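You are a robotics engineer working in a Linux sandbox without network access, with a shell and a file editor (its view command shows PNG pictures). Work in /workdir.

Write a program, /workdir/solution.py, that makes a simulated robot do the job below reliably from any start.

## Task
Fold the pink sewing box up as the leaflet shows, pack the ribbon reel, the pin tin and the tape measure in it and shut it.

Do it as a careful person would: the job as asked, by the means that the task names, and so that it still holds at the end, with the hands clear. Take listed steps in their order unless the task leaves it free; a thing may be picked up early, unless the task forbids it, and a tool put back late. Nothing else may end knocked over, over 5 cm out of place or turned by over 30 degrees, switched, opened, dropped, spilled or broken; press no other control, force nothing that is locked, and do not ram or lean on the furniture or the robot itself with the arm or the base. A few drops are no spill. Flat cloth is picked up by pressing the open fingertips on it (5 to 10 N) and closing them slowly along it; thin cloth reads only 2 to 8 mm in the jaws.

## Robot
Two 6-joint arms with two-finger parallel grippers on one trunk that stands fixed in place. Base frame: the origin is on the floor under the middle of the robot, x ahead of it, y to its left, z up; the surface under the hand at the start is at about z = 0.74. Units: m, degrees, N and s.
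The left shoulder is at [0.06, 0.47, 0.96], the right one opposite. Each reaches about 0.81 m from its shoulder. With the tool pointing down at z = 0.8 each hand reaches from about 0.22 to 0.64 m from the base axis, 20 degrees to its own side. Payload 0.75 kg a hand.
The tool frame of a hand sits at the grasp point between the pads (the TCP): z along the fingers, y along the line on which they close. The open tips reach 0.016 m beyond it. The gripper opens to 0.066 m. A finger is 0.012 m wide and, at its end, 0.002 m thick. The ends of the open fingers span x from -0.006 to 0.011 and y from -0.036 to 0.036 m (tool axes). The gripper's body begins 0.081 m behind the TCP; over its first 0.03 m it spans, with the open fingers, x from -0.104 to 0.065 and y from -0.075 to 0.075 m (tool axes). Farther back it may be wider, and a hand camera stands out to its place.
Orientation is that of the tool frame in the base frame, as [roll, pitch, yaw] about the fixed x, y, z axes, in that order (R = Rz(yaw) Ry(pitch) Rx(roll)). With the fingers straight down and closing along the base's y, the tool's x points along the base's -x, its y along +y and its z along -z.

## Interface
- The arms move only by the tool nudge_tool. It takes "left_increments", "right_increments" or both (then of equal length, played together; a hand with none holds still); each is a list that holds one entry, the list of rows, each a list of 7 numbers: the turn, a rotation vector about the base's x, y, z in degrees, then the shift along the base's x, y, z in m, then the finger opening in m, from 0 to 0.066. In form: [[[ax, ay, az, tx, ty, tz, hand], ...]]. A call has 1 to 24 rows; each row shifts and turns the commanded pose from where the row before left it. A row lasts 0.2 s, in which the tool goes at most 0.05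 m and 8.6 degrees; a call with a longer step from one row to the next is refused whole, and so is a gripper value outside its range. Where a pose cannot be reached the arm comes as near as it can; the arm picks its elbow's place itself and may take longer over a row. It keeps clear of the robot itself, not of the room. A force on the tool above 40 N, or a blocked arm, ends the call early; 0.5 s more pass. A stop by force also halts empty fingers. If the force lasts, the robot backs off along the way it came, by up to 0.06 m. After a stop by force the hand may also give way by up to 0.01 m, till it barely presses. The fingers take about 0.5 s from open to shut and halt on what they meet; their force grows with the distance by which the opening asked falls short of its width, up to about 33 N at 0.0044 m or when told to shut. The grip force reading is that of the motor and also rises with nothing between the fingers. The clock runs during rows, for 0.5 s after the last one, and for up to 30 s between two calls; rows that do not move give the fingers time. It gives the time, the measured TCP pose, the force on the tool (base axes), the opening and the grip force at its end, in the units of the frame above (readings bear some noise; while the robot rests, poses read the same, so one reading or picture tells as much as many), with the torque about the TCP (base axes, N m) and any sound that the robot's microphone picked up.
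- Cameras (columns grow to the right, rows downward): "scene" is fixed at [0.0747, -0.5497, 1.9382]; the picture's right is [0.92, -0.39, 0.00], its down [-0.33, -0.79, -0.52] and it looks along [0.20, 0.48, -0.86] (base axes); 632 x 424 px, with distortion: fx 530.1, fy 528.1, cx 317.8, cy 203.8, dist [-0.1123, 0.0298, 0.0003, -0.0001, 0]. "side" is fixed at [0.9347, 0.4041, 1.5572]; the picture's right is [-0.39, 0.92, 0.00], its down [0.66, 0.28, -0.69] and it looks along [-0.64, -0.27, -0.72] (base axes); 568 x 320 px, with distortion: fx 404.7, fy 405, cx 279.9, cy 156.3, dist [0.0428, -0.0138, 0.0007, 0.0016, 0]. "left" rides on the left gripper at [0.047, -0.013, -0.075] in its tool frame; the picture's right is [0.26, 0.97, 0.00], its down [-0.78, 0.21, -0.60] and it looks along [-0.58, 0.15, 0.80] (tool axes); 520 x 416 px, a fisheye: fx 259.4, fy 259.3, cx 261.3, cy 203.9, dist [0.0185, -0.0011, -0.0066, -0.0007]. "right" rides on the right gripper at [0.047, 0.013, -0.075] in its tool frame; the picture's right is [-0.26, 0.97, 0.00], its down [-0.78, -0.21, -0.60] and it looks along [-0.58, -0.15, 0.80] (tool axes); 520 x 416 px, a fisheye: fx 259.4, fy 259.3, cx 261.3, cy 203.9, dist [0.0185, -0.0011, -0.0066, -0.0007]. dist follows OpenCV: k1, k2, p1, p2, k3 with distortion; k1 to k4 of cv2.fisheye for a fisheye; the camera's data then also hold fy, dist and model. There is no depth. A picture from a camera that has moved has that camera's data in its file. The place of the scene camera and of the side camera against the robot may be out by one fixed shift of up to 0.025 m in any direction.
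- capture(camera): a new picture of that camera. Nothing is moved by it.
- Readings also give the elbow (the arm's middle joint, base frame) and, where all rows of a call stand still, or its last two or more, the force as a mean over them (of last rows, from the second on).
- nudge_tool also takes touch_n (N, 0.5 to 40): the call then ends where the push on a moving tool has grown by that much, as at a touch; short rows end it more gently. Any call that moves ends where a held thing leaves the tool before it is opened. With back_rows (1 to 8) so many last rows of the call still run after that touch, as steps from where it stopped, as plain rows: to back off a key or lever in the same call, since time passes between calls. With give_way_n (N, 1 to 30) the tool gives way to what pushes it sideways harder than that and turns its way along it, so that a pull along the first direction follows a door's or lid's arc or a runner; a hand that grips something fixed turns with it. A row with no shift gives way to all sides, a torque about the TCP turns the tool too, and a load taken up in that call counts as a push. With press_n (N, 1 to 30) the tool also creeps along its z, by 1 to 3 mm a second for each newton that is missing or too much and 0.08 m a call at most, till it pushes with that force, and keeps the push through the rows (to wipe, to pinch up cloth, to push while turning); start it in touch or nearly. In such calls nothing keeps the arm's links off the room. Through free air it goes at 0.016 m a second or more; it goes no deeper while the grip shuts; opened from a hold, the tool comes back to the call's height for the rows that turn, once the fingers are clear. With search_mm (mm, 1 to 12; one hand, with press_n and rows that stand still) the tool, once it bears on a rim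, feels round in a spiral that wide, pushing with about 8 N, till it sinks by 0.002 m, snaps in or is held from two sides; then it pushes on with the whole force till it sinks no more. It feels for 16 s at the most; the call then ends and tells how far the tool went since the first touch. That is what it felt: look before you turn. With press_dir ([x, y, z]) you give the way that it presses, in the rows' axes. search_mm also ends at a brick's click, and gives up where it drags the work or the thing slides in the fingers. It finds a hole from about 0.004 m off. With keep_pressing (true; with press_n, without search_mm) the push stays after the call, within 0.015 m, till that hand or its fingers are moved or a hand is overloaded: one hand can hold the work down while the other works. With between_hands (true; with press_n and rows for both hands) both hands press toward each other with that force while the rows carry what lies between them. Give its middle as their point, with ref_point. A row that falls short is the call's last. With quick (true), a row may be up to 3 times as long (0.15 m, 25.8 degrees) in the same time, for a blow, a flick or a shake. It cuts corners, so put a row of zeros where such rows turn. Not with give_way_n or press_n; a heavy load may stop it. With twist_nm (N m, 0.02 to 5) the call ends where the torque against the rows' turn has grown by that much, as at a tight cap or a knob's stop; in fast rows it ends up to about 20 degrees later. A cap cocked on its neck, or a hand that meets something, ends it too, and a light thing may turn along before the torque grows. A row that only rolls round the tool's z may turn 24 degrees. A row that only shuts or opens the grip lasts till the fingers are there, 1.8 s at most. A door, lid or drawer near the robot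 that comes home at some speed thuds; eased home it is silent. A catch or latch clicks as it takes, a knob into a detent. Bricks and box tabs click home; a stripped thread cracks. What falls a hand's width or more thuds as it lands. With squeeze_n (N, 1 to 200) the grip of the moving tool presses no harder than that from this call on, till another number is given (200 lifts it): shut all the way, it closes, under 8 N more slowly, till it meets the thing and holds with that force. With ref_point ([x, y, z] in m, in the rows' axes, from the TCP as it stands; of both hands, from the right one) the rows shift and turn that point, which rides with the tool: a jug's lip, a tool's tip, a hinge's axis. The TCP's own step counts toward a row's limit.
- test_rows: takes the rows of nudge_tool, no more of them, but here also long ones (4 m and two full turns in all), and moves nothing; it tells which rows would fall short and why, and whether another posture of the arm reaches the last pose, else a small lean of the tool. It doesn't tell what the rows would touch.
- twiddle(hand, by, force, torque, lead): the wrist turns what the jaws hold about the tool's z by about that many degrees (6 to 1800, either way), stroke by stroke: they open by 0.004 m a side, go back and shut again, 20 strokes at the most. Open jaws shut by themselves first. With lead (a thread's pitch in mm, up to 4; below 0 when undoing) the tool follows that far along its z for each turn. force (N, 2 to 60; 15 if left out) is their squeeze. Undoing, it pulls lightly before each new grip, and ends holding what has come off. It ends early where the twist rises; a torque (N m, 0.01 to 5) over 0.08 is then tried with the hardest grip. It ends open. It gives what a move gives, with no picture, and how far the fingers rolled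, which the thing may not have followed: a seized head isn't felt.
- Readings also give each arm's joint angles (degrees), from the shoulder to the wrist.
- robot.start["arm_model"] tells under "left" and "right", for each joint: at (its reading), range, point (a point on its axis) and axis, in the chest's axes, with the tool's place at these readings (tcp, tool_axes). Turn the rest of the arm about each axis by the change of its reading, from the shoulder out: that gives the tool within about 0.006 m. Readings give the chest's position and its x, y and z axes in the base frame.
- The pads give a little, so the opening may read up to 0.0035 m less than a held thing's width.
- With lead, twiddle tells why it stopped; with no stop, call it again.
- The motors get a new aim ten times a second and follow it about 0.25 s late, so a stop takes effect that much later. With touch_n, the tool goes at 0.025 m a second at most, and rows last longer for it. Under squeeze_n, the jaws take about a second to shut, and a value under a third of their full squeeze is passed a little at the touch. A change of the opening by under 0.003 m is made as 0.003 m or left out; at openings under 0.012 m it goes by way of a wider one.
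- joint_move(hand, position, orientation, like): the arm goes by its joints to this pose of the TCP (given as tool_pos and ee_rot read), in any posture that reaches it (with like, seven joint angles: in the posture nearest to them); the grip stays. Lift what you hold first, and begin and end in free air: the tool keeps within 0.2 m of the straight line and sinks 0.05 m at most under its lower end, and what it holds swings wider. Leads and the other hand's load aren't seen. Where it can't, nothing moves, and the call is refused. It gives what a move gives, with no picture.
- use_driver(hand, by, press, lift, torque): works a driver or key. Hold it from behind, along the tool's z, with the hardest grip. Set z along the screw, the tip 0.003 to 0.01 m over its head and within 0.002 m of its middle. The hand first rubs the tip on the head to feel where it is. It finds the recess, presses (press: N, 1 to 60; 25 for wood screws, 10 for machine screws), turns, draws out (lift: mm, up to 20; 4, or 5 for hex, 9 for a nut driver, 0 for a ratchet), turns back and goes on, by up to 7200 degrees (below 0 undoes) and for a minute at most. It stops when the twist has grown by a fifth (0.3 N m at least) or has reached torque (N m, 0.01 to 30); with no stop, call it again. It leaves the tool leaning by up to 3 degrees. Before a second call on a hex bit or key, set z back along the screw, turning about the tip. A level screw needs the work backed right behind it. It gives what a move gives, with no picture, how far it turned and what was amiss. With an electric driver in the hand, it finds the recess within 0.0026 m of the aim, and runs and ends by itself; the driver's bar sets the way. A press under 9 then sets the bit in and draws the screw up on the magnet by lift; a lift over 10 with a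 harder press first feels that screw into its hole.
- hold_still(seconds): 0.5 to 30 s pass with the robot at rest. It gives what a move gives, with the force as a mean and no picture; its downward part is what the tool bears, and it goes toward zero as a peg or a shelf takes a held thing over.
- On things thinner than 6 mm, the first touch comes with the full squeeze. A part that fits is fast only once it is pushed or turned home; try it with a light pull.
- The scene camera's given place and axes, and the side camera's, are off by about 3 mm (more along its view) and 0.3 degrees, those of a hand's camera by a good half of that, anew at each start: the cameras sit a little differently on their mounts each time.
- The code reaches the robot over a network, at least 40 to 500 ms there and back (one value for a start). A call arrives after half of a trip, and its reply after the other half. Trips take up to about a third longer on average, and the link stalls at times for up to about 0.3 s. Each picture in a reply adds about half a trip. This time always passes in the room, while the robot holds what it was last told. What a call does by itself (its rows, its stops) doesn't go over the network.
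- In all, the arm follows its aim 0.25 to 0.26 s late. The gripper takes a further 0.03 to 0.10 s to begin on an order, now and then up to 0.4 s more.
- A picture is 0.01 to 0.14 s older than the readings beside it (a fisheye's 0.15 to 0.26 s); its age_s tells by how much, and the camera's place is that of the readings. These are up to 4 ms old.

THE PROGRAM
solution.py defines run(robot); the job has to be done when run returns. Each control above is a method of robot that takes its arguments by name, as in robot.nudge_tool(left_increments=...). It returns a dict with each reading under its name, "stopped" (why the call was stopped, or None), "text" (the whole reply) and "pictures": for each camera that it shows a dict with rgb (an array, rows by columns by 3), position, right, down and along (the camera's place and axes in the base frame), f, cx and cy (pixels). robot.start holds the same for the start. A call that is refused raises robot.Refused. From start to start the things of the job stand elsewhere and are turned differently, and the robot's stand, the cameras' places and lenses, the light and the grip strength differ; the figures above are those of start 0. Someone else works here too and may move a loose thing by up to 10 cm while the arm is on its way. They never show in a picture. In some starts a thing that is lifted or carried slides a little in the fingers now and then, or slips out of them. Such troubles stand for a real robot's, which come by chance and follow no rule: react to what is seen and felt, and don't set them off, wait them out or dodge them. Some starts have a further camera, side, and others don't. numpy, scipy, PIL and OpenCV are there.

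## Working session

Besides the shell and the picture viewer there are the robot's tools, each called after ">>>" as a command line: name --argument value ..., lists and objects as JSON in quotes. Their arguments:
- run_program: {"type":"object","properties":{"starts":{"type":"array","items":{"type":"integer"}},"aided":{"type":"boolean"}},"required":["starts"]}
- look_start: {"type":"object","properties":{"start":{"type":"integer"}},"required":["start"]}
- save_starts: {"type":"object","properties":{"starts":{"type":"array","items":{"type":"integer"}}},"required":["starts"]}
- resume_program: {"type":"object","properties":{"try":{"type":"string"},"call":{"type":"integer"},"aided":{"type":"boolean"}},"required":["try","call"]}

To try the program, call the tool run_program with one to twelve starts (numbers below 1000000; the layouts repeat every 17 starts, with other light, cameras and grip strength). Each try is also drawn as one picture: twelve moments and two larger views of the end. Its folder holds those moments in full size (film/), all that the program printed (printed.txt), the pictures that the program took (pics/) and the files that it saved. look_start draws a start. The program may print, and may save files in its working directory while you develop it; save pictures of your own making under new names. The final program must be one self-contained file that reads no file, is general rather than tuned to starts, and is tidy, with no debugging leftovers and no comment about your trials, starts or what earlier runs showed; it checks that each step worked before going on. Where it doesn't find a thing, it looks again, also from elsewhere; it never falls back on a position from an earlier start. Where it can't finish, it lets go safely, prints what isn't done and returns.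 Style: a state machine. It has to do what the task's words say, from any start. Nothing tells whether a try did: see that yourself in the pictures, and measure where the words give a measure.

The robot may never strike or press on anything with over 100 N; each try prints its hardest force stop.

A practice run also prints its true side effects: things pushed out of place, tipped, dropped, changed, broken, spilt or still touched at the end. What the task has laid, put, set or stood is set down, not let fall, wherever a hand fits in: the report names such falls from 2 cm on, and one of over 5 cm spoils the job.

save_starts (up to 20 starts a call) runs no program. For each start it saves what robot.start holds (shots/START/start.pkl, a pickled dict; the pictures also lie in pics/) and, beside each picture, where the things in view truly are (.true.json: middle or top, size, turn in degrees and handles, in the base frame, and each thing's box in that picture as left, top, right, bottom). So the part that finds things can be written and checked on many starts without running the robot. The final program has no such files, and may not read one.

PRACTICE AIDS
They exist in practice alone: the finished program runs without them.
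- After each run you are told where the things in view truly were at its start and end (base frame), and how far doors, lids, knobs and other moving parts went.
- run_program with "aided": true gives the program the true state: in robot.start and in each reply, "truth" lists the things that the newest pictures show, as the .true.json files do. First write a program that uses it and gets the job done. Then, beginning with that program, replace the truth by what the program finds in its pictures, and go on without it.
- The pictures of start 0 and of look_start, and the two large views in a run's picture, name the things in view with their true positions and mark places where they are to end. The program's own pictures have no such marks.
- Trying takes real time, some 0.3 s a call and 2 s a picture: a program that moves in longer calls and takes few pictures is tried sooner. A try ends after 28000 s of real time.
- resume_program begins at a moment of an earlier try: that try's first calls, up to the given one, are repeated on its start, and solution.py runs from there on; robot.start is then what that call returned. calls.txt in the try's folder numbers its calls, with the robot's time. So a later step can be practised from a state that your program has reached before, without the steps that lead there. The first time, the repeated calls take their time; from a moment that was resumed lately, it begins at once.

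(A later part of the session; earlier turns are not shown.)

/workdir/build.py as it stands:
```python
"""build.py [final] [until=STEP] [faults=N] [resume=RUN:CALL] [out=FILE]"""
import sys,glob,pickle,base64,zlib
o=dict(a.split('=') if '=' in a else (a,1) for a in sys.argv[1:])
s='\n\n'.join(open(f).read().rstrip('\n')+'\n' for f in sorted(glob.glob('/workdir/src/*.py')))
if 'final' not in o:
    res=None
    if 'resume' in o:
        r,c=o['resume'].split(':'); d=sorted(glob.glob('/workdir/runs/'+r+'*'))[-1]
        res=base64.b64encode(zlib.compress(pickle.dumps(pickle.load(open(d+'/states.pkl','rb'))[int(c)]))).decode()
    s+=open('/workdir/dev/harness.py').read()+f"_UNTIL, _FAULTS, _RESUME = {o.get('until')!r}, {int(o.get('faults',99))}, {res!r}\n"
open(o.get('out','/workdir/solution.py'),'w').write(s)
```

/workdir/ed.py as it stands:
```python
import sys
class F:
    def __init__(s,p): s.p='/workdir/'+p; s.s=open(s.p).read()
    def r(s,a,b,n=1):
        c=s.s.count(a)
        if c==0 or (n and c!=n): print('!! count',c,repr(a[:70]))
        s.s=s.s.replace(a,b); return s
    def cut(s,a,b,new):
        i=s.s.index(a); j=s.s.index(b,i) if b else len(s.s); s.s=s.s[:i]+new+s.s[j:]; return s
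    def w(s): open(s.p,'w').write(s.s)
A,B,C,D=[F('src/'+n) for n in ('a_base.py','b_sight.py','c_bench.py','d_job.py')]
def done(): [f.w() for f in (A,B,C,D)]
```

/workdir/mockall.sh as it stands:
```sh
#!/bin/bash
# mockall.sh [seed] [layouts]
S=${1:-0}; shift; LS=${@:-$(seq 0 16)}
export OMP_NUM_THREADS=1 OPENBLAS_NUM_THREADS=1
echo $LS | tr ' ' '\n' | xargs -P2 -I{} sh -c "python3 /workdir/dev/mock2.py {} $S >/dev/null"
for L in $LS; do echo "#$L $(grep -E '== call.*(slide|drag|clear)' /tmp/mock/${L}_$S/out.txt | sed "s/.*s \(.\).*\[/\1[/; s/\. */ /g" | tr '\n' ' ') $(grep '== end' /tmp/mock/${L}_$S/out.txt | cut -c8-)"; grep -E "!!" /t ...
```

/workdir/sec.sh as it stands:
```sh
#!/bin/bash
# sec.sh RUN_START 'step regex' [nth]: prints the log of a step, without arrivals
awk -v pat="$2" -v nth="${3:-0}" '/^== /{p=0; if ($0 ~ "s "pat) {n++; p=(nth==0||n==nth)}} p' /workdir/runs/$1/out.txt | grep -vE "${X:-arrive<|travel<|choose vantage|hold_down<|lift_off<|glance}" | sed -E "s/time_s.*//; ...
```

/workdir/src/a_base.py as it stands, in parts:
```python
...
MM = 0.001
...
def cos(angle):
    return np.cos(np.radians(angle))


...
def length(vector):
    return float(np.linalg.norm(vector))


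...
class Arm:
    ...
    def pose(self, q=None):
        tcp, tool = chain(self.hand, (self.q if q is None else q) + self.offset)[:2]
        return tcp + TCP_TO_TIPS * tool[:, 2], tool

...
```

View /workdir/shots/16/pics/000_scene.png

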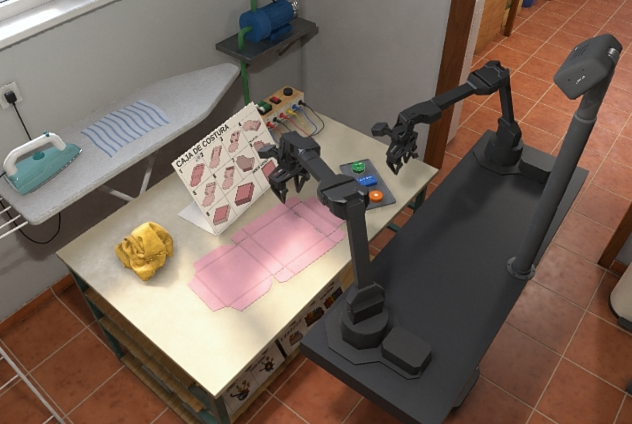

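```bash
cd /workdir && cat > _e.py <<'EOF'
from ed import *
A.r("""        return {'reach': 572 - length(wrist - shoulder) / MM, 'shoulder'""", """        reach = 572 - length(wrist - shoulder) / MM
        return {'reach': max(reach, reach / 4), 'shoulder'""")
A.r("['reach'] < -20", "['reach'] < -5")
D.r("(76, 114, 3, 5), (82, 126, 3, 5)]", "(76, 114, 3, 5), (82, 124, 3, 5)]")
D.r("[(78, 128, 3, 2), (60, 130, 3, 2), (40, 130, 6, 2), (14, 128, 9, 2)]", "[(78, 126, 3, 2), (60, 127, 3, 2), (40, 127, 6, 2), (12, 126, 9, 2)]")
D.r("options = [(0.1 * tilt + 0.1 * abs(u - 0.4 * tilt), u, tilt, flip)", "options = [(0.25 * tilt + 0.2 * abs(u - 0.3 * tilt), u, tilt, flip)")
D.r("pose(*grip, *astride, 25, gap=0.06), *[pose", "pose(*grip, *astride, gap=0.06), *[pose")
D.r("x - 0.09, max(x + 0.012, 0.36)", "x - 0.1, max(x + 0.012, 0.36)")
done()
EOF
python3 _e.py; N=4 ./mockall.sh 1 2>&1 | cut -c1-200 | grep -v 'clear notion'; grep -h 'choose \(knee\|ears\)' /tmp/mock/*_1/out.txt | grep left | sed 's/cpu.*//' | awk '{$1="";print}' | sort | uniq -c | sort -k2 | cut -c1-70 | grep -v ' 27 '
```

```text
#0 d[ 443 -209 -49 ] s[375 125 10 ] s[355 125 10 ] s[375 125 10 ] s[360 135 3 ] s[375 60 15 ] d[ 443 -184 -49 ]  call 264 779s cpu 7 (340 191 9.0)
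#1 s[394 125 10 ] s[385 135 3 ] s[395 50 15 ]  call 243 724s cpu 5 (434 162 10.0)
#2 s[375 125 10 ] s[385 135 3 ] s[395 50 15 ]  call 249 742s cpu 6 (386 127 -16.0)
#3 s[422 125 10 ] s[385 135 3 ] s[395 50 15 ]  call 240 711s cpu 5 (462 97 13.0)
oose knee left [0 10 1] 1 reach 
#4 s[375 125 10 ] s[341 125 10 ] s[375 125 10 ] s[360 135 3 ] s[361 50 15 ]  call 258 773s cpu 7 (326 126 20.0)
#5 s[375 125 10 ] s[367 135 3 ] s[390 50 15 ]  call 247 742s cpu 6 (355 100 15.0)
#6 d[ 435 -234 65 ] s[437 125 10 ] s[385 135 3 ] s[397 60 15 ] c[393 2  74 8  16 3] d[ 435 -164 65 ]  call 265 782s cpu 6 (477 201 -2.0)
oose plan_carry<pack right [-156 24 -16 38 250] 2 things 
#7 s[399 125 10 ] s[385 135 3 ] s[395 50 15 ]  call 244 737s cpu 6 (439 140 25.0)
#8 s[375 125 10 ] s[367 135 3 ] s[390 50 15 ]  call 245 735s cpu 6 (355 109 9.0)
 WARN arrive<ears {'box right': 4}
#9 s[375 125 10 ] s[367 135 3 ] s[390 50 15 ]  call 245 736s cpu 7 (355 49 -3.0)
#10 s[413 125 10 ] s[385 135 3 ] s[395 50 15 ]  call 242 719s cpu 6 (453 109 -3.0)
#11 s[419 125 10 ] s[385 135 3 ] s[395 75 15 ]  call 241 714s cpu 7 (459 173 -8.0)
oose plan_carry<pack right [-177 28 -10 46 235] 2 reach 
#12 s[406 125 10 ] s[385 135 3 ] s[395 50 15 ]  call 249 741s cpu 6 (446 192 -2.0)
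#13 s[375 125 10 ] s[362 135 3 ] s[385 50 15 ]  call 254 767s cpu 7 (350 156 28.0)
#14 s[438 130 10 ] s[385 145 3 ] s[398 65 15 ]  call 242 721s cpu 6 (478 197 -1.0)
#15 s[375 125 10 ] s[385 135 3 ] s[395 50 15 ]  call 241 715s cpu 5 (404 82 -2.0)
#16 d[ 434 -243 -123 ] s[460 125 10 ] s[400 135 3 ] s[420 60 15 ] c[411 3 127 1  15 ] d[ 434 -118 -123 ]  call 266 788s cpu 6 (500 267 -9.0)
oose ears right [0 40 -122 45] -0 reach 
oose knee left [0 10 1] -1 reach 
oose plan_carry<pack right [-168 28 -10 38 250] 2 things 
 WARN clear {'notion right': -7}
      1  ears:1310 left [0 10 128 0] 16 straight
      1  ears:1310 left [0 10 132 0] 19 straight
      1  ears:1310 left [0 12 153 90] 16 straight
      1  ears:1310 left [0 12 153 90] 8 stand
      4  ears:1310 left [0 4 153 90] 10 stand
      3  ears:1310 left [0 4 153 90] 9 stand
      1  ears:1310 left [0 8 153 90] 11 stand
      1  ears:1310 left [0 8 153 90] 12 stand
      2  ears:1310 left [0 8 153 90] 8 stand
      4  ears:1310 left [0 8 153 90] 9 stand
      1  knee:1386 left [-10 10 1] 10 straight
      1  knee:1386 left [-10 10 1] 6 reach
      1  knee:1386 left [-10 5 1] 10 reach
      1  knee:1386 left [-10 5 1] 11 reach
      1  knee:1386 left [-10 5 1] 8 reach
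      1  knee:1386 left [0 10 1] -1 reach
      1  knee:1386 left [0 10 1] 1 reach
      1  knee:1386 left [0 10 1] 10 straight
      1  knee:1386 left [0 10 1] 4 reach
      1  knee:1386 left [0 10 1] 6 reach
      1  knee:1386 left [0 5 1] 11 reach
      1  knee:1386 left [10 35 -1] 10 straight
      2  knee:1386 left [10 35 -1] 10 things
      1  knee:1386 left [10 35 -1] 11 things
      1  knee:1386 left [10 35 -1] 12 things
      1  knee:1386 left [10 35 -1] 9 straight
```

```bash
cd /workdir && cat > _e.py <<'EOF'
from ed import *
D.r("cos(abs(turn) + 27), 0), 0.06, tilt, 90 - 63 * ear[1]", "cos(abs(turn) + 20), 0), 0.06, tilt, 90 - 70 * ear[1]")
done()
EOF
python3 _e.py; ./mockall.sh 0 3 4 | cut -c1-150; python3 build.py faults=2
```

```text
#3 s[422 125 10 ] s[385 135 3 ] s[395 50 15 ]  call 242 720s cpu 4 (462 97 13.0)
#4 s[375 125 10 ] s[341 125 10 ] s[375 125 10 ] s[360 135 3 ] s[361 50 15 ]  call 255 759s cpu 6 (326 126 20.0)
```

>>> run_program --starts '[0,6,8,10,11,12]' --aided true

```text
start 0: the program ran to its end; ended at 941 s after 559 calls; force stops 0; side effects: none; picture: runs/043_start0/film.png
truly, at the start (base frame, m): pink sewing box middle [0.34, 0.191, 0.741], turned 9.0 degrees; ribbon reel middle [0.507, -0.129, 0.753], turned -59.0 degrees; pink sewing box inside top [0.339, 0.193, 0.743], turned 9.0 degrees; pin tin middle [0.443, -0.184, 0.753], turned -45.0 degrees; tape measure middle [0.381, -0.241, 0.753], turned -39.0 degrees; notions tray middle [0.443, -0.184, 0.744], turned -49.0 degrees; pink sewing box right side middle [0.454, 0.209, 0.741], turned to 0.0 degrees (shut 90.0, open 0.0); pink sewing box back wall middle [0.321, 0.311, 0.741], turned to -0.0 degrees (shut 90.0, open 0.0); pink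 sewing box front wall middle [0.359, 0.071, 0.741], turned to -0.0 degrees (shut 90.0, open 0.0); pink sewing box left side middle [0.225, 0.173, 0.741], turned to 0.0 degrees (shut 90.0, open 0.0); pink sewing box inner wall middle [0.367, 0.017, 0.741], turned to 0.0 degrees (shut 90.0, open 0.0); pink sewing box right back ear middle [0.435, 0.328, 0.741], turned to 0.0 degrees (shut 90.0, open 0.0); pink sewing box right front ear middle [0.473, 0.088, 0.741], turned to -0.0 degrees (shut 90.0, open 0.0); pink sewing box wall top middle [0.363, 0.044, 0.741], turned to -0.0 degrees (shut 90.0, open 0.0); pink sewing box left back ear middle [0.206, 0.292, 0.741], turned to 0.0 degrees (shut 90.0, open 0.0); pink sewing box left front ear middle [0.244, 0.052, 0.741], turned to -0.0 degrees (shut 90.0, open 0.0)
truly, at the end (base frame, m): pink sewing box inside top [0.375, 0.056, 0.743], turned 13.0 degrees; notions tray middle [0.445, -0.182, 0.744], turned -48.0 degrees; pink sewing box wall top middle [0.396, -0.037, 0.791], turned to 81.1 degrees (shut 90.0, open 0.0); pink sewing box lid middle [0.374, 0.059, 0.787], turned to 92.1 degrees (shut 90.0, open 0.0); pink sewing box left lid wing middle [0.289, 0.037, 0.768], turned to 87.9 degrees (shut 90.0, open 0.0); pink sewing box front wall middle [0.396, -0.04, 0.766], turned to 89.5 degrees (shut 90.0, open 0.0); pink sewing box left side middle [0.285, 0.034, 0.766], turned to 89.4 degrees (shut 90.0, open 0.0); pink sewing box inner wall middle [0.395, -0.033, 0.767], turned to 98.0 degrees (shut 90.0, open 0.0); pink sewing box left back ear middle [0.292, 0.131, 0.766], turned to 89.7 degrees (shut 90.0, open 0.0); pink sewing box back wall middle [0.354, 0.148, 0.766], turned to 90.0 degrees (shut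 90.0, open 0.0); pink sewing box right lid wing middle [0.46, 0.076, 0.768], turned to 87.9 degrees (shut 90.0, open 0.0); pink sewing box right side middle [0.464, 0.074, 0.766], turned to 89.5 degrees (shut 90.0, open 0.0); red test lead middle [0.724, -0.191, 0.758]; yellow test lead middle [0.728, -0.169, 0.753]; blue test lead middle [0.733, -0.21, 0.754]; black test lead middle [0.737, -0.271, 0.758]
truly, parts that move: pink sewing box right side turns from 90 (shut) to 0 (open) degrees: 0 at the start, 0 to 144.4 on the way, 89.5 at the end; pink sewing box back wall turns from 90 (shut) to 0 (open) degrees: -0 at the start, -2.8 to 90.5 on the way, 90 at the end; pink sewing box front wall turns from 90 (shut) to 0 (open) degrees: -0 at the start, -0 to 90.6 on the way, 89.5 at the end; pink sewing box left side turns from 90 (shut) to 0 (open) degrees: 0 at the start, 0 to 142.8 on the way, 89.4 at the end; pink sewing box inner wall turns from 90 (shut) to 0 (open) degrees: 0 at the start, -1.5 to 109.4 on the way, 98 at the end; pink sewing box right back ear turns from 90 (shut) to 0 (open) degrees: 0 at the start, -22.9 to 158.5 on the way, 92.2 at the end; pink sewing box right front ear turns from 90 (shut) to 0 (open) degrees: -0 at the start, -23 to 144.9 on the way, 89.6 at the end; pink sewing box wall top turns from 90 (shut) to 0 (open) degrees: -0 at the start, -0 to 98 on the way, 81.1 at the end
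The box is folded, packed and shut.

start 6: the program ran to its end; ended at 87 s after 65 calls; force stops 1, the hardest at 40 N; side effects: notions tray was pushed out of place; picture: runs/043_start6/film.png
truly, at the start (base frame, m): pink sewing box middle [0.477, 0.201, 0.741], turned -2.0 degrees; ribbon reel middle [0.358, -0.129, 0.753], turned 55.0 degrees; pink sewing box inside top [0.477, 0.203, 0.743], turned -2.0 degrees; pin tin middle [0.435, -0.164, 0.753], turned 69.0 degrees; tape measure middle [0.513, -0.197, 0.753], turned 75.0 degrees; pink sewing box left side middle [0.361, 0.206, 0.741], turned to 0.0 degrees (shut 90.0, open 0.0); pink sewing box left front ear middle [0.357, 0.084, 0.741], turned to -0.0 degrees (shut 90.0, open 0.0); notions tray middle [0.435, -0.164, 0.744], turned 65.0 degrees; pink sewing box left back ear middle [0.366, 0.327, 0.741], turned to 0.0 degrees (shut 90.0, open 0.0); pink sewing box front wall middle [0.473, 0.08, 0.741], turned to -0.0 degrees (shut 90.0, open 0.0); pink sewing box wall top middle [0.472, 0.052, 0.741], turned to -0.0 degrees (shut 90.0, open 0.0); pink sewing box inner wall middle [0.471, 0.025, 0.741], turned to 0.0 degrees (shut 90.0, open 0.0); pink sewing box back wall middle [0.482, 0.323, 0.741], turned to -0.0 degrees (shut 90.0, open 0.0); pink sewing box left lid wing middle [0.381, 0.446, 0.741], turned to 0.0 degrees (shut 90.0, open 0.0); pink sewing box right side middle [0.593, 0.197, 0.741], turned to 0.0 degrees (shut 90.0, open 0.0); pink sewing box right front ear middle [0.589, 0.075, 0.741], turned to -0.0 degrees (shut 90.0, open 0.0)
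truly, at the end (base frame, m): pink sewing box middle [0.438, 0.132, 0.742], turned 9.0 degrees; ribbon reel middle [0.358, -0.205, 0.753], turned 55.0 degrees; pink sewing box inside top [0.438, 0.134, 0.743], turned 9.0 degrees; pin tin middle [0.435, -0.241, 0.753], turned 69.0 degrees; tape measure middle [0.512, -0.275, 0.753], turned 75.0 degrees; pink sewing box left side middle [0.324, 0.114, 0.742], turned to 0.0 degrees (shut 90.0, open 0.0); pink sewing box left front ear middle [0.343, -0.007, 0.742], turned to 0.0 degrees (shut 90.0, open 0.0); pink sewing box left back ear middle [0.305, 0.234, 0.742], turned to 0.0 degrees (shut 90.0, open 0.0); pink sewing box front wall middle [0.457, 0.013, 0.742], turned to 0.0 degrees (shut 90.0, open 0.0); pink sewing box right side middle [0.553, 0.151, 0.742], turned to -0.0 degrees (shut 90.0, open 0.0); pink sewing box wall top middle [0.462, -0.015, 0.742], turned to 0.0 degrees (shut 90.0, open 0.0); pink sewing box inner wall middle [0.466, -0.042, 0.742], turned to -0.0 degrees (shut 90.0, open 0.0); pink sewing box right front ear middle [0.572, 0.03, 0.742], turned to 0.1 degrees (shut 90.0, open 0.0); pink sewing box back wall middle [0.419, 0.252, 0.741], turned to -0.0 degrees (shut 90.0, open 0.0); pink sewing box right back ear middle [0.534, 0.27, 0.742], turned to 0.0 degrees (shut 90.0, open 0.0); pink sewing box left lid wing middle [0.296, 0.353, 0.742], turned to 0.0 degrees (shut 90.0, open 0.0)
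truly, parts that move: pink sewing box left side turns from 90 (shut) to 0 (open) degrees: 0 at the start, 0 to 0 on the way, 0 at the end; pink sewing box left front ear turns from 90 (shut) to 0 (open) degrees: -0 at the start, -0 to -0 on the way, 0 at the end; pink sewing box left back ear turns from 90 (shut) to 0 (open) degrees: 0 at the start, 0 to 0 on the way, 0 at the end; pink sewing box front wall turns from 90 (shut) to 0 (open) degrees: -0 at the start, -0 to -0 on the way, 0 at the end; pink sewing box wall top turns from 90 (shut) to 0 (open) degrees: -0 at the start, -0 to -0 on the way, 0 at the end; pink sewing box inner wall turns from 90 (shut) to 0 (open) degrees: 0 at the start, 0 to 0 on the way, -0 at the end; pink sewing box back wall turns from 90 (shut) to 0 (open) degrees: -0 at the start, -0 to -0 on the way, -0 at the end; pink sewing box left lid wing turns from 90 (shut) to 0 (open) degrees: 0 at the start, 0 to 0 on the way, 0 at the end
crease: stopped in row 12 (right hand): the force on the tool passed its limit at 40 N (the readings are from after the stop); the commanded pose is now the measured one
recover: a pose lies below the table top
recover: a pose lies below the table top

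start 8: the program ran to its end; ended at 1000 s after 488 calls; force stops 0; side effects: none; picture: runs/043_start8/film.png
truly, at the start (base frame, m): pink sewing box middle [0.355, 0.109, 0.741], turned 9.0 degrees; ribbon reel middle [0.409, -0.383, 0.753], turned -167.0 degrees; pink sewing box inside top [0.355, 0.111, 0.743], turned 9.0 degrees; pin tin middle [0.376, -0.305, 0.753], turned -153.0 degrees; tape measure middle [0.341, -0.228, 0.753], turned -147.0 degrees; pink sewing box front wall middle [0.373, -0.011, 0.741], turned to -0.0 degrees (shut 90.0, open 0.0); pink sewing box wall top middle [0.377, -0.038, 0.741], turned to -0.0 degrees (shut 90.0, open 0.0); pink sewing box left side middle [0.24, 0.091, 0.741], turned to 0.0 degrees (shut 90.0, open 0.0); notions tray middle [0.376, -0.305, 0.744], turned -157.0 degrees; pink sewing box left front ear middle [0.259, -0.03, 0.741], turned to -0.0 degrees (shut 90.0, open 0.0); pink sewing box inner wall middle [0.382, -0.065, 0.741], turned to 0.0 degrees (shut 90.0, open 0.0); pink sewing box right side middle [0.47, 0.127, 0.741], turned to 0.0 degrees (shut 90.0, open 0.0); pink sewing box right front ear middle [0.488, 0.006, 0.741], turned to -0.0 degrees (shut 90.0, open 0.0); pink sewing box back wall middle [0.336, 0.229, 0.741], turned to -0.0 degrees (shut 90.0, open 0.0); pink sewing box left back ear middle [0.222, 0.211, 0.741], turned to 0.0 degrees (shut 90.0, open 0.0); pink sewing box right back ear middle [0.451, 0.246, 0.741], turned to 0.0 degrees (shut 90.0, open 0.0)
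truly, at the end (base frame, m): pink sewing box inside top [0.391, 0.053, 0.743], turned 12.0 degrees; notions tray middle [0.375, -0.305, 0.744], turned -158.0 degrees; pink sewing box lid middle [0.39, 0.056, 0.787], turned to 92.1 degrees (shut 90.0, open 0.0); pink sewing box left lid wing middle [0.305, 0.035, 0.768], turned to 87.9 degrees (shut 90.0, open 0.0); pink sewing box left side middle [0.301, 0.032, 0.766], turned to 89.4 degrees (shut 90.0, open 0.0); pink sewing box wall top middle [0.411, -0.04, 0.791], turned to 80.8 degrees (shut 90.0, open 0.0); pink sewing box back wall middle [0.371, 0.146, 0.766], turned to 90.0 degrees (shut 90.0, open 0.0); pink sewing box inner wall middle [0.41, -0.036, 0.767], turned to 98.3 degrees (shut 90.0, open 0.0); pink sewing box lid flap middle [0.409, -0.033, 0.764], turned to 88.2 degrees (shut 90.0, open 0.0); pink sewing box front wall middle [0.411, -0.043, 0.766], turned to 89.5 degrees (shut 90.0, open 0.0); pink sewing box right side middle [0.481, 0.071, 0.766], turned to 89.6 degrees (shut 90.0, open 0.0); red test lead middle [0.719, -0.316, 0.758]; yellow test lead middle [0.727, -0.296, 0.753]; blue test lead middle [0.725, -0.337, 0.754]; black test lead middle [0.719, -0.398, 0.758]
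truly, parts that move: pink sewing box front wall turns from 90 (shut) to 0 (open) degrees: -0 at the start, -0.1 to 90.8 on the way, 89.5 at the end; pink sewing box wall top turns from 90 (shut) to 0 (open) degrees: -0 at the start, -0 to 97 on the way, 80.8 at the end; pink sewing box left side turns from 90 (shut) to 0 (open) degrees: 0 at the start, 0 to 144.5 on the way, 89.4 at the end; pink sewing box left front ear turns from 90 (shut) to 0 (open) degrees: -0 at the start, -23.4 to 141.7 on the way, 89.6 at the end; pink sewing box inner wall turns from 90 (shut) to 0 (open) degrees: 0 at the start, 0 to 109.8 on the way, 98.3 at the end; pink sewing box right side turns from 90 (shut) to 0 (open) degrees: 0 at the start, 0 to 144.9 on the way, 89.6 at the end; pink sewing box right front ear turns from 90 (shut) to 0 (open) degrees: -0 at the start, -24.2 to 137.3 on the way, 89.6 at the end; pink sewing box back wall turns from 90 (shut) to 0 (open) degrees: -0 at the start, -2.3 to 90.5 on the way, 90 at the end
The box is folded, packed and shut.

start 10: the program ran to its end; ended at 983 s after 490 calls; force stops 0; side effects: none; picture: runs/043_start10/film.png
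truly, at the start (base frame, m): pink sewing box middle [0.453, 0.109, 0.741], turned -3.0 degrees; ribbon reel middle [0.461, -0.217, 0.753], turned 75.0 degrees; pink sewing box inside top [0.453, 0.11, 0.743], turned -3.0 degrees; pin tin middle [0.546, -0.225, 0.753], turned 89.0 degrees; tape measure middle [0.631, -0.23, 0.753], turned 95.0 degrees; notions tray middle [0.546, -0.225, 0.744], turned 85.0 degrees; pink sewing box inner wall middle [0.443, -0.068, 0.741], turned to 0.0 degrees (shut 90.0, open 0.0); pink sewing box wall top middle [0.445, -0.04, 0.741], turned to -0.0 degrees (shut 90.0, open 0.0); pink sewing box front wall middle [0.446, -0.013, 0.741], turned to -0.0 degrees (shut 90.0, open 0.0); pink sewing box left front ear middle [0.33, -0.007, 0.741], turned to -0.0 degrees (shut 90.0, open 0.0); pink sewing box left side middle [0.337, 0.115, 0.741], turned to 0.0 degrees (shut 90.0, open 0.0); pink sewing box right front ear middle [0.562, -0.02, 0.741], turned to -0.0 degrees (shut 90.0, open 0.0); pink sewing box left back ear middle [0.344, 0.235, 0.741], turned to 0.0 degrees (shut 90.0, open 0.0); pink sewing box back wall middle [0.459, 0.23, 0.741], turned to -0.0 degrees (shut 90.0, open 0.0); pink sewing box right side middle [0.569, 0.102, 0.741], turned to 0.0 degrees (shut 90.0, open 0.0); pink sewing box left lid wing middle [0.36, 0.355, 0.741], turned to 0.0 degrees (shut 90.0, open 0.0)
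truly, at the end (base frame, m): pink sewing box inside top [0.401, 0.048, 0.743], turned 13.0 degrees; pink sewing box lid middle [0.4, 0.052, 0.787], turned to 92.8 degrees (shut 90.0, open 0.0); pink sewing box left lid wing middle [0.315, 0.029, 0.768], turned to 87.9 degrees (shut 90.0, open 0.0); pink sewing box left side middle [0.312, 0.025, 0.766], turned to 89.5 degrees (shut 90.0, open 0.0); pink sewing box wall top middle [0.423, -0.045, 0.791], turned to 82.2 degrees (shut 90.0, open 0.0); pink sewing box back wall middle [0.379, 0.141, 0.766], turned to 89.3 degrees (shut 90.0, open 0.0); pink sewing box inner wall middle [0.422, -0.041, 0.767], turned to 96.9 degrees (shut 90.0, open 0.0); pink sewing box front wall middle [0.423, -0.048, 0.766], turned to 89.5 degrees (shut 90.0, open 0.0); notions tray middle [0.546, -0.224, 0.744], turned 85.0 degrees; pink sewing box right lid wing middle [0.486, 0.069, 0.768], turned to 87.9 degrees (shut 90.0, open 0.0); pink sewing box right side middle [0.49, 0.067, 0.766], turned to 89.8 degrees (shut 90.0, open 0.0)
truly, parts that move: pink sewing box inner wall turns from 90 (shut) to 0 (open) degrees: 0 at the start, 0 to 107.3 on the way, 96.9 at the end; pink sewing box wall top turns from 90 (shut) to 0 (open) degrees: -0 at the start, -0 to 98.3 on the way, 82.2 at the end; pink sewing box front wall turns from 90 (shut) to 0 (open) degrees: -0 at the start, -0 to 90.6 on the way, 89.5 at the end; pink sewing box left front ear turns from 90 (shut) to 0 (open) degrees: -0 at the start, -18.9 to 135.8 on the way, 89.6 at the end; pink sewing box left side turns from 90 (shut) to 0 (open) degrees: 0 at the start, 0 to 142.9 on the way, 89.5 at the end; pink sewing box right front ear turns from 90 (shut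) to 0 (open) degrees: -0 at the start, -27.9 to 139.6 on the way, 89.6 at the end; pink sewing box left back ear turns from 90 (shut) to 0 (open) degrees: 0 at the start, -18.9 to 152.2 on the way, 89.5 at the end; pink sewing box back wall turns from 90 (shut) to 0 (open) degrees: -0 at the start, -2.3 to 90.5 on the way, 89.3 at the end
The box is folded, packed and shut.

start 11: the program ran to its end; ended at 637 s after 320 calls; force stops 0; side effects: none; picture: runs/043_start11/film.png
truly, at the start (base frame, m): pink sewing box middle [0.459, 0.173, 0.741], turned -8.0 degrees; ribbon reel middle [0.335, -0.174, 0.753], turned 77.0 degrees; pink sewing box inside top [0.46, 0.174, 0.743], turned -8.0 degrees; pin tin middle [0.419, -0.179, 0.753], turned 91.0 degrees; tape measure middle [0.504, -0.181, 0.753], turned 97.0 degrees; pink sewing box left side middle [0.344, 0.188, 0.741], turned to 0.0 degrees (shut 90.0, open 0.0); pink sewing box left front ear middle [0.328, 0.066, 0.741], turned to -0.0 degrees (shut 90.0, open 0.0); pink sewing box front wall middle [0.444, 0.052, 0.741], turned to -0.0 degrees (shut 90.0, open 0.0); pink sewing box wall top middle [0.44, 0.025, 0.741], turned to -0.0 degrees (shut 90.0, open 0.0); pink sewing box inner wall middle [0.436, -0.002, 0.741], turned to 0.0 degrees (shut 90.0, open 0.0); pink sewing box left back ear middle [0.36, 0.307, 0.741], turned to 0.0 degrees (shut 90.0, open 0.0); pink sewing box back wall middle [0.475, 0.293, 0.741], turned to -0.0 degrees (shut 90.0, open 0.0); pink sewing box right side middle [0.575, 0.157, 0.741], turned to 0.0 degrees (shut 90.0, open 0.0); pink sewing box right front ear middle [0.558, 0.036, 0.741], turned to -0.0 degrees (shut 90.0,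 open 0.0); pink sewing box right back ear middle [0.59, 0.277, 0.741], turned to 0.0 degrees (shut 90.0, open 0.0); notions tray middle [0.419, -0.179, 0.744], turned 87.0 degrees
truly, at the end (base frame, m): pink sewing box middle [0.392, 0.136, 0.742], turned 6.0 degrees; ribbon reel middle [0.335, -0.174, 0.753], turned 77.0 degrees; pink sewing box inside top [0.392, 0.138, 0.743], turned 6.0 degrees; pin tin middle [0.419, -0.179, 0.753], turned 91.0 degrees; tape measure middle [0.504, -0.181, 0.753], turned 97.0 degrees; notions tray middle [0.419, -0.179, 0.744], turned 87.0 degrees; pink sewing box left side middle [0.299, 0.126, 0.766], turned to 84.6 degrees (shut 90.0, open 0.0); pink sewing box left front ear middle [0.338, 0.035, 0.769], turned to 87.7 degrees (shut 90.0, open 0.0); pink sewing box left back ear middle [0.316, 0.222, 0.768], turned to 90.0 degrees (shut 90.0, open 0.0); pink sewing box right front ear middle [0.467, 0.045, 0.768], turned to 80.2 degrees (shut 90.0, open 0.0); pink sewing box right side middle [0.485, 0.146, 0.766], turned to 85.1 degrees (shut 90.0, open 0.0); pink sewing box right back ear middle [0.449, 0.233, 0.768], turned to 94.6 degrees (shut 90.0, open 0.0); pink sewing box front wall middle [0.405, 0.015, 0.742], turned to 0.0 degrees (shut 90.0, open 0.0); pink sewing box wall top middle [0.408, -0.012, 0.742], turned to 11.6 degrees (shut 90.0, open 0.0); pink sewing box back wall middle [0.38, 0.257, 0.742], turned to 0.0 degrees (shut 90.0, open 0.0); pink sewing box inner wall middle [0.41, -0.039, 0.749], turned to 2.7 degrees (shut 90.0, open 0.0)
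truly, parts that move: pink sewing box left side turns from 90 (shut) to 0 (open) degrees: 0 at the start, 0 to 141.8 on the way, 84.6 at the end; pink sewing box left front ear turns from 90 (shut) to 0 (open) degrees: -0 at the start, -15.2 to 150.2 on the way, 87.7 at the end; pink sewing box front wall turns from 90 (shut) to 0 (open) degrees: -0 at the start, -0 to 8.1 on the way, 0 at the end; pink sewing box wall top turns from 90 (shut) to 0 (open) degrees: -0 at the start, -0.3 to 12 on the way, 11.6 at the end; pink sewing box inner wall turns from 90 (shut) to 0 (open) degrees: 0 at the start, -0.1 to 11.4 on the way, 2.7 at the end; pink sewing box left back ear turns from 90 (shut) to 0 (open) degrees: 0 at the start, -15.1 to 152.8 on the way, 90 at the end; pink sewing box back wall turns from 90 (shut) to 0 (open) degrees: -0 at the start, -0.1 to 8.7 on the way, 0 at the end; pink sewing box right side turns from 90 (shut) to 0 (open) degrees: 0 at the start, 0 to 142.5 on the way, 85.1 at the end
Not finished. The first step that is not done: front

start 12: the program ran to its end; ended at 1026 s after 491 calls; force stops 0; side effects: none; picture: runs/043_start12/film.png
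truly, at the start (base frame, m): pink sewing box middle [0.446, 0.192, 0.741], turned -2.0 degrees; ribbon reel middle [0.426, -0.347, 0.753], turned -177.0 degrees; pink sewing box inside top [0.446, 0.194, 0.743], turned -2.0 degrees; pin tin middle [0.408, -0.264, 0.753], turned -163.0 degrees; tape measure middle [0.386, -0.182, 0.753], turned -157.0 degrees; notions tray middle [0.408, -0.264, 0.744], turned -167.0 degrees; pink sewing box left front ear middle [0.326, 0.074, 0.741], turned to -0.0 degrees (shut 90.0, open 0.0); pink sewing box left side middle [0.33, 0.196, 0.741], turned to 0.0 degrees (shut 90.0, open 0.0); pink sewing box front wall middle [0.442, 0.071, 0.741], turned to -0.0 degrees (shut 90.0, open 0.0); pink sewing box wall top middle [0.441, 0.043, 0.741], turned to -0.0 degrees (shut 90.0, open 0.0); pink sewing box inner wall middle [0.44, 0.016, 0.741], turned to 0.0 degrees (shut 90.0, open 0.0); pink sewing box left back ear middle [0.334, 0.317, 0.741], turned to 0.0 degrees (shut 90.0, open 0.0); pink sewing box right front ear middle [0.558, 0.066, 0.741], turned to -0.0 degrees (shut 90.0, open 0.0); pink sewing box back wall middle [0.45, 0.314, 0.741], turned to -0.0 degrees (shut 90.0, open 0.0); pink sewing box right side middle [0.562, 0.189, 0.741], turned to 0.0 degrees (shut 90.0, open 0.0); pink sewing box right back ear middle [0.565, 0.309, 0.741], turned to 0.0 degrees (shut 90.0, open 0.0)
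truly, at the end (base frame, m): pink sewing box inside top [0.405, 0.047, 0.743], turned 13.0 degrees; notions tray middle [0.407, -0.264, 0.744], turned -167.0 degrees; pink sewing box lid middle [0.405, 0.05, 0.787], turned to 92.0 degrees (shut 90.0, open 0.0); pink sewing box left lid wing middle [0.32, 0.028, 0.768], turned to 87.9 degrees (shut 90.0, open 0.0); pink sewing box left side middle [0.316, 0.025, 0.766], turned to 89.6 degrees (shut 90.0, open 0.0); pink sewing box back wall middle [0.384, 0.139, 0.766], turned to 90.1 degrees (shut 90.0, open 0.0); pink sewing box wall top middle [0.427, -0.046, 0.791], turned to 84.2 degrees (shut 90.0, open 0.0); pink sewing box inner wall middle [0.426, -0.042, 0.767], turned to 95.0 degrees (shut 90.0, open 0.0); pink sewing box front wall middle [0.427, -0.049, 0.766], turned to 89.4 degrees (shut 90.0, open 0.0); pink sewing box right lid wing middle [0.491, 0.067, 0.768], turned to 87.9 degrees (shut 90.0, open 0.0); pink sewing box right side middle [0.495, 0.066, 0.766], turned to 89.5 degrees (shut 90.0, open 0.0)
truly, parts that move: pink sewing box left front ear turns from 90 (shut) to 0 (open) degrees: -0 at the start, -25.2 to 149.2 on the way, 89.6 at the end; pink sewing box left side turns from 90 (shut) to 0 (open) degrees: 0 at the start, 0 to 145.2 on the way, 89.6 at the end; pink sewing box front wall turns from 90 (shut) to 0 (open) degrees: -0 at the start, -0 to 91 on the way, 89.4 at the end; pink sewing box wall top turns from 90 (shut) to 0 (open) degrees: -0 at the start, -0 to 99.9 on the way, 84.2 at the end; pink sewing box inner wall turns from 90 (shut) to 0 (open) degrees: 0 at the start, -0.6 to 107 on the way, 95 at the end; pink sewing box left back ear turns from 90 (shut)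 to 0 (open) degrees: 0 at the start, -25.1 to 155.2 on the way, 91.1 at the end; pink sewing box right front ear turns from 90 (shut) to 0 (open) degrees: -0 at the start, -18.1 to 132.8 on the way, 89.6 at the end; pink sewing box back wall turns from 90 (shut) to 0 (open) degrees: -0 at the start, -2.3 to 90.6 on the way, 90.1 at the end
The box is folded, packed and shut.
```

```bash
cd /workdir; cat > ov.sh <<'EOF'
#!/bin/bash
# ov.sh RUN: the sequence of states and all anomalies
for r in /workdir/runs/$1_*; do echo "${r##*/}: $(grep '^== call' $r/out.txt | sed -E 's/== call [0-9]* [0-9]*s //; s/ *\[.*//; s/ $//; s/(pack|ears) (.)[a-z ]*/\1\2/; s/ //' | tr '\n' ' ')"; grep '!!' $r/out.txt | grep -v 'click, click' | sed 's/: the force on the tool.*//; s/cpu.*//; s/time_s.*//' | cut -c1-150; done
EOF
cat > tr.sh <<'EOF'
#!/bin/bash
# tr.sh RUN 'step': what truly changed in a step, in each start
for r in /workdir/runs/$1_*; do echo ${r##*_} $(W=999 X='travel<|choose vantage|choose hold|glance|LOOK' ./sec.sh ${r##*/} "$2" | grep -E 'choose|\|\| ' | sed -E 's/.*choose [a-z_<]*:[0-9]* [a-z]* (\[.*\]).*/\1/; s/.*\|\|//' | tr '\n' ';'); done
EOF
chmod +x ov.sh tr.sh; ./ov.sh 043; ./tr.sh 043 knee; ./tr.sh 043 'ears back'; ./tr.sh 043 'front'
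```

```text
043_start0: calibrate survey drag slide crease-1 slide crease1 side1 slide side-1 slide slide earsb earsb earsf square1 front front knee slide slide wrap back wing1 wing-1 flap packr packp packt shut drag 
043_start10: calibrate survey slide crease-1 crease1 side1 side-1 slide earsb earsf square1 front front knee slide slide wrap back wing1 wing-1 flap packr packp packt shut 
   choose hold_down<ears:1315 right [0 -60 30 -137] 1 things 
043_start11: calibrate survey slide crease-1 crease1 side1 side-1 slide earsb earsf square1 square-1 front front front front 
043_start12: calibrate survey slide crease-1 crease1 side1 side-1 slide earsb earsf square1 front front knee slide slide wrap back wing1 wing-1 flap packr packp packt shut 
043_start6: calibrate survey drag slide crease-1 recover recover recover 
   !! STOP 61 
   !! FAULT crease -1 stopped in row 12 (right hand)
   !! FAULT recover a pose lies below the table top [1731, 1016, 983, 851, 1881, 218, 174]
   !! FAULT recover a pose lies below the table top [1731, 1016, 983, 851, 1881, 218, 174]
043_start8: calibrate survey slide crease-1 crease1 side1 side-1 slide earsb earsf square1 front front knee slide slide wrap back wing1 wing-1 flap packr packp packt shut 
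   choose ears:1310 right [0 45 -125 45] -1 reach 
start0 [-10 5 1]; box+[0 3 1] to:29 in:12; box+[2 3 0] tilt2 fr:88 to:25 in:8 f+:89 f-:89; to:29; fr:68 to:46 in:12 f+:86 f-:85; fr:50 to:65; box+[0 12 0] fr:18 to:98 in:10; box+[-2 -6 0] fr:31 to:54 in:1;
start10 [10 35 -1]; box+[-1 -2 1] fr:52 to:27 in:10; box+[1 2 -1] fr:86 f+:89 f-:89; to:30; fr:67 to:47 in:14 f+:86 f-:84; fr:50 to:64 f+:82 f-:80; box+[2 12 0] fr:16 to:98; fr:28 to:55 in:3;
start11
start12 [0 10 1]; box+[1 -2 0] fr:51 to:27 in:10; tilt2 fr:87 f+:89; box+[0 3 -1] to:30; fr:69 to:45 in:13 f+:84; fr:50 to:65 f+:78; box+[0 12 0] fr:14 to:100; box+[-2 -7 1] fr:28 to:56 in:2;
start6
start8 [10 35 -1]; box+[0 -5 0] fr:53 to:26 in:10; box+[-2 1 0] tilt2 fr:84 f+:88 f-:88; box+[0 2 0] to:31; fr:65 to:47 in:15 f+:84 f-:85; fr:48 to:64 f+:81; box+[0 6 1] fr:19 to:94; box+[3 -1 -1] fr:32 to:52 in:4;
start0 [0 12 20 -90];[0 8 160 90]; box+[1 4 0]; b+:158; s+:80 b+:93; b-:146; s-:81 b-:86; box+[-1 -2 0];[0 10 128 0]; box+[1 3 0]; b-:146; b-:87; box+[0 -2 0];
start10 [0 12 20 90];[0 12 160 90]; s+:85 b+:153; b+:91; s-:82 b-:152; s-:78 b-:90;
start11 [0 12 20 90];[0 12 160 90]; box+[1 2 0]; b+:159; s+:80 b+:95; b-:152; s-:81 b-:90;
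start12 [0 12 20 90];[0 12 160 90]; box+[1 2 0]; b+:156; s+:81 b+:93; b-:155; s-:83 b-:92;
start6
start8 [0 12 20 -90];[0 8 160 90]; box+[0 2 0]; b+:160; s+:81 b+:94; b-:150; s-:82 b-:89;
start0 [0 40 -105 45];[0 10 -120 0]; f+:144; f+:85; box+[1 2 1] s-:92 f-:144; s-:83 f-:85;[[0 -200] 24 12 -90]; fr:7 to:11 in:11; fr:-0 to:0 in:0; to:11;[[0 -200] 24 12 -90]; to:14; fr:14 to:23 in:6; fr:1 to:13 in:1; fr:91 to:24 in:6 f+:91 f-:92; fr:48 to:14 in:1 f+:85 f-:85;
start10 [0 45 -107 45];[0 10 -122 0]; box+[2 -2 0]; s+:80 f+:138; f+:82; s-:90 f-:136; s-:85 f-:80;[[0 -200] 24 12 -90]; fr:6 to:12 in:12; fr:0 to:-0 in:0; box+[2 2 1] to:12;[[0 -200] 24 12 -90]; fr:2 to:16 in:3; fr:15 to:26 in:8; fr:3 to:14 in:3; fr:5 to:17; fr:91 to:28 in:9 s+:85 f+:92 s-:82 f-:93; fr:49 to:14 in:3 f+:82 f-:80;
start11 [0 45 -124 45];[0 10 -124 0]; box+[0 -2 0]; f+:136; f+:80; s-:87 f-:150; s-:78 f-:88;[[0 -200] 24 12 -90]; box+[2 -1 -1]; fr:8 to:10 in:10; fr:0 to:-0 in:0;[[0 -200] 24 12 -90]; fr:8 to:10 in:9; fr:0 to:-0 in:0; box+[0 2 1];[[0 -200] 24 12 -90];[[0 -200] 24 16 -90]; box+[0 2 1]; fr:6 to:12 in:11; fr:0 to:-0 in:-0; to:12 in:3;
start12 [0 40 -122 45];[0 10 -122 0]; f+:132; f+:78; s-:92 f-:148; s-:83 f-:88;[[0 -200] 24 16 -90]; fr:7 to:12 in:11; fr:0 to:-0 in:0; to:11; box+[-1 2 1];[[0 -200] 24 16 -90]; box+[1 -2 0]; fr:13 to:23 in:7; fr:1 to:13 in:2; fr:91 to:25 in:7 s+:80 f+:94 f-:96; fr:49 to:14 in:2 f+:79 f-:88; box+[-1 2 0];
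start6
start8 [0 45 -125 45];[0 10 -125 0]; s+:78 f+:137; f+:81; s-:86 f-:141; s-:83 f-:83;[[0 -200] 24 16 -90]; fr:6 to:11 in:10; fr:0 to:-0 in:0; box+[0 2 1] to:12;[[0 -200] 24 16 -90]; to:16 in:3; fr:14 to:26 in:8; fr:1 to:15 in:3; to:18; fr:91 to:28 in:9 s+:83 f+:93 f-:93; fr:49 to:15 in:3 f+:81 f-:83;
```

```bash
cd /workdir && X='travel<|choose vantage' ./sec.sh 043_start6 '(crease|recover)' | cut -c1-200; ./sec.sh 043_start11 front | sed 's/ [sfb][+-]:[-0-9/?]*//g' | head -24 | cut -c1-200
```

```text
== call 47 57s crease -1 
   choose __init__<side_edge<crease:1242 right [[-141 -20] 16 20 90] 10 reach 
   choose hold_down<crease:1243 left [110 -20 18 128] 40 reach 
  48 62s arrive<hold_down<crease:1243 |L [112 -24 20] e[-1 1 2] F[3 -3 3] w8.7 ||
  49 63s arrive<hold_down<crease:1243 |L [114 -26 20] e[0 -2 1] F[-11 10 3] w8.7 ||
  50 64s arrive<hold_down<crease:1243 |L [117 -23 19] e[3 1 0] F[12 -11 -4] w8.7 ||
  51 65s hold_down<crease:1243 |L [114 -25 7] e[0 0 2] F[0 0 10] w8.7 ||
  52 66s hold_down<crease:1243 |L [114 -25 7] e[0 0 0] F[17 -16 22] w8.7 ||
  glance v27 [-0.2  0.1 -0.2] vs truth [-5.6  0.3  0.2]
  56 70s arrive<land<crease:1244 |L [114 -24 7] e[0 0 0] F[17 -15 23] w8.7 |R [-122 -12 26] e[-2 3 1] F[1 1 3] w66.1 ||
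  57 71s arrive<land<crease:1244 |L [114 -25 7] e[0 0 0] F[16 -16 22] w8.7 |R [-119 -14 27] e[1 1 2] F[9 14 -6] w66.1 ||
  58 72s arrive<land<crease:1244 |L [114 -24 7] e[0 0 0] F[16 -14 24] w8.7 |R [-121 -16 23] e[-1 -1 -2] F[2 3 3] w66.1 ||
  59 74s land<crease:1244 |L [114 -24 7] e[0 0 0] F[16 -14 22] w8.7 |R [-120 -15 6] e[0 0 -2] F[-6 -9 4] w66.1 ||
  60 77s bear_on<crease:1245 |L [113 -24 6] e[-1 0 0] F[16 -9 23] w8.7 |R [-111 -18 -2] e[-2 -4 -8] F[-29 -23 10] w66.1 ||
   !! STOP 61 
  61 80s crease:1246 |L [112 -24 8] e[-1 0 1] F[3 -3 4] w8.7 |R [-112 -23 0] e[0 0 0] F[4 6 0] w66.1 ||
   !! FAULT crease -1 stopped in row 12 (right hand)
== call 61 80s recover 
  62 81s ease<let_go<recover:1731 |L [114 -24 9] e[2 0 1] F[-10 10 3] w8.7 ||
  63 84s let_go<recover:1731 |L [113 -20 106] e[8 -4 6] F[-1 0 -7] w28.5 ||
  63 84s ease<let_go<recover:1731 |R [-112 -23 -1] e[0 0 0] F[3 7 1] w66.1 ||
   !! FAULT recover a pose lies below the table top [1731, 1016, 983, 851, 1881, 218, 174]
== call 63 84s recover 
  64 85s ease<let_go<recover:1731 |L [124 -24 121] e[10 -4 15] F[-4 4 -4] w28.5 ||
  65 87s let_go<recover:1731 |L [115 -17 144] e[9 -5 6] F[13 -11 -3] w47.9 ||
  65 87s ease<let_go<recover:1731 |R [-112 -23 -1] e[0 0 0] F[5 5 0] w66.1 ||
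   !! FAULT recover a pose lies below the table top [1731, 1016, 983, 851, 1881, 218, 174]
== call 65 87s recover 
stopped for development
== call 181 340s ears front ear 
   choose ears:1310 right [0 45 -124 45] 3 straight 
   choose ears:1310 right [0 10 -124 0] 15 stand 
  192 363s ears:1319 |L [5 58 9] e[1 -1 1] F[1 -2 20] w40.1 |R [71 -64 35] e[0 0 -2] F[-11 -10 5] w0.0 ||
  194 373s ears:1322 |L [5 58 9] e[1 -1 1] F[1 -2 20] w40.1 |R [71 -127 99] e[-1 0 -1] F[-2 -1 -6] w0.0 ||
  197 382s ears:1319 |L [5 59 9] e[0 -1 1] F[1 -2 19] w40.1 |R [-65 -68 38] e[3 -2 1] F[-8 -15 3] w0.0 ||
  199 391s ears:1322 |L [5 59 9] e[0 -1 1] F[2 -1 20] w40.1 |R [-72 -125 100] e[-1 1 0] F[-1 -3 -6] w0.0 ||
  LOOK 7 v70 share 0.92  (390 132 5.8) d(-3 -1 0.8)
== call 226 435s front 
   choose __init__<front:1349 right [[0 -200] 24 12 -90] 10 things 
  236 454s land<front:1352 |L [4 35 9] e[1 -2 1] F[3 -3 17] w39.8 |R [7 -182 18] e[1 -1 7] F[-12 -13 14] w66.0 ||
  237 456s bear_on<front:1354 |L [4 35 9] e[1 -2 1] F[0 10 23] w39.8 |R [3 -167 18] e[-3 3 0] F[-7 -20 4] w66.0 ||
  238 460s front:1355 |L [3 35 9] e[1 -2 1] F[-1 11 22] w39.4 |R [3 -162 49] e[-3 2 0] F[-4 -11 -5] w66.0 || fr:8 to:10 in:10
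  239 462s front:1357 |L [3 35 9] e[0 -2 1] F[0 4 23] w39.4 |R [8 -179 18] e[2 1 0] F[-2 -2 5] w66.0 || fr:0 to:-0 in:0
  240 464s front:1359 |L [3 35 9] e[0 -2 1] F[0 3 20] w39.4 |R [5 -167 18] e[-1 -3 0] F[-14 -21 10] w66.0 ||
  242 473s front:1360 |L [3 36 9] e[1 -1 0] F[0 4 23] w39.4 |R [4 -46 108] e[-2 2 0] F[-12 -15 0] w66.0 ||
  243 476s front:1362 |L [3 36 9] e[1 -1 0] F[1 -2 26] w39.4 |R [8 -167 80] e[2 1 2] F[8 10 -4] w66.0 ||
  LOOK 10 v85 share 0.90  (389 131 5.1) d(-4 -1 0.1) fr:4/0 to:-8/-0
== call 250 484s front 
   choose __init__<front:1349 right [[0 -200] 24 12 -90] 10 things 
  259 503s land<front:1352 |L [2 57 9] e[0 0 1] F[6 -6 20] w39.8 |R [7 -180 18] e[1 1 7] F[-12 -11 13] w66.0 ||
  260 506s bear_on<front:1354 |L [2 57 9] e[0 0 1] F[4 6 22] w39.8 |R [3 -167 18] e[-3 4 0] F[-12 -24 6] w66.0 ||
  261 510s front:1355 |L [2 57 9] e[0 0 1] F[4 5 27] w40.5 |R [5 -161 48] e[-1 2 0] F[-3 -11 -5] w66.0 || fr:8 to:10 in:9
  262 512s front:1357 |L [2 57 10] e[0 0 1] F[1 0 25] w40.5 |R [7 -178 18] e[1 1 0] F[-1 0 5] w66.0 || fr:0 to:-0 in:0
```

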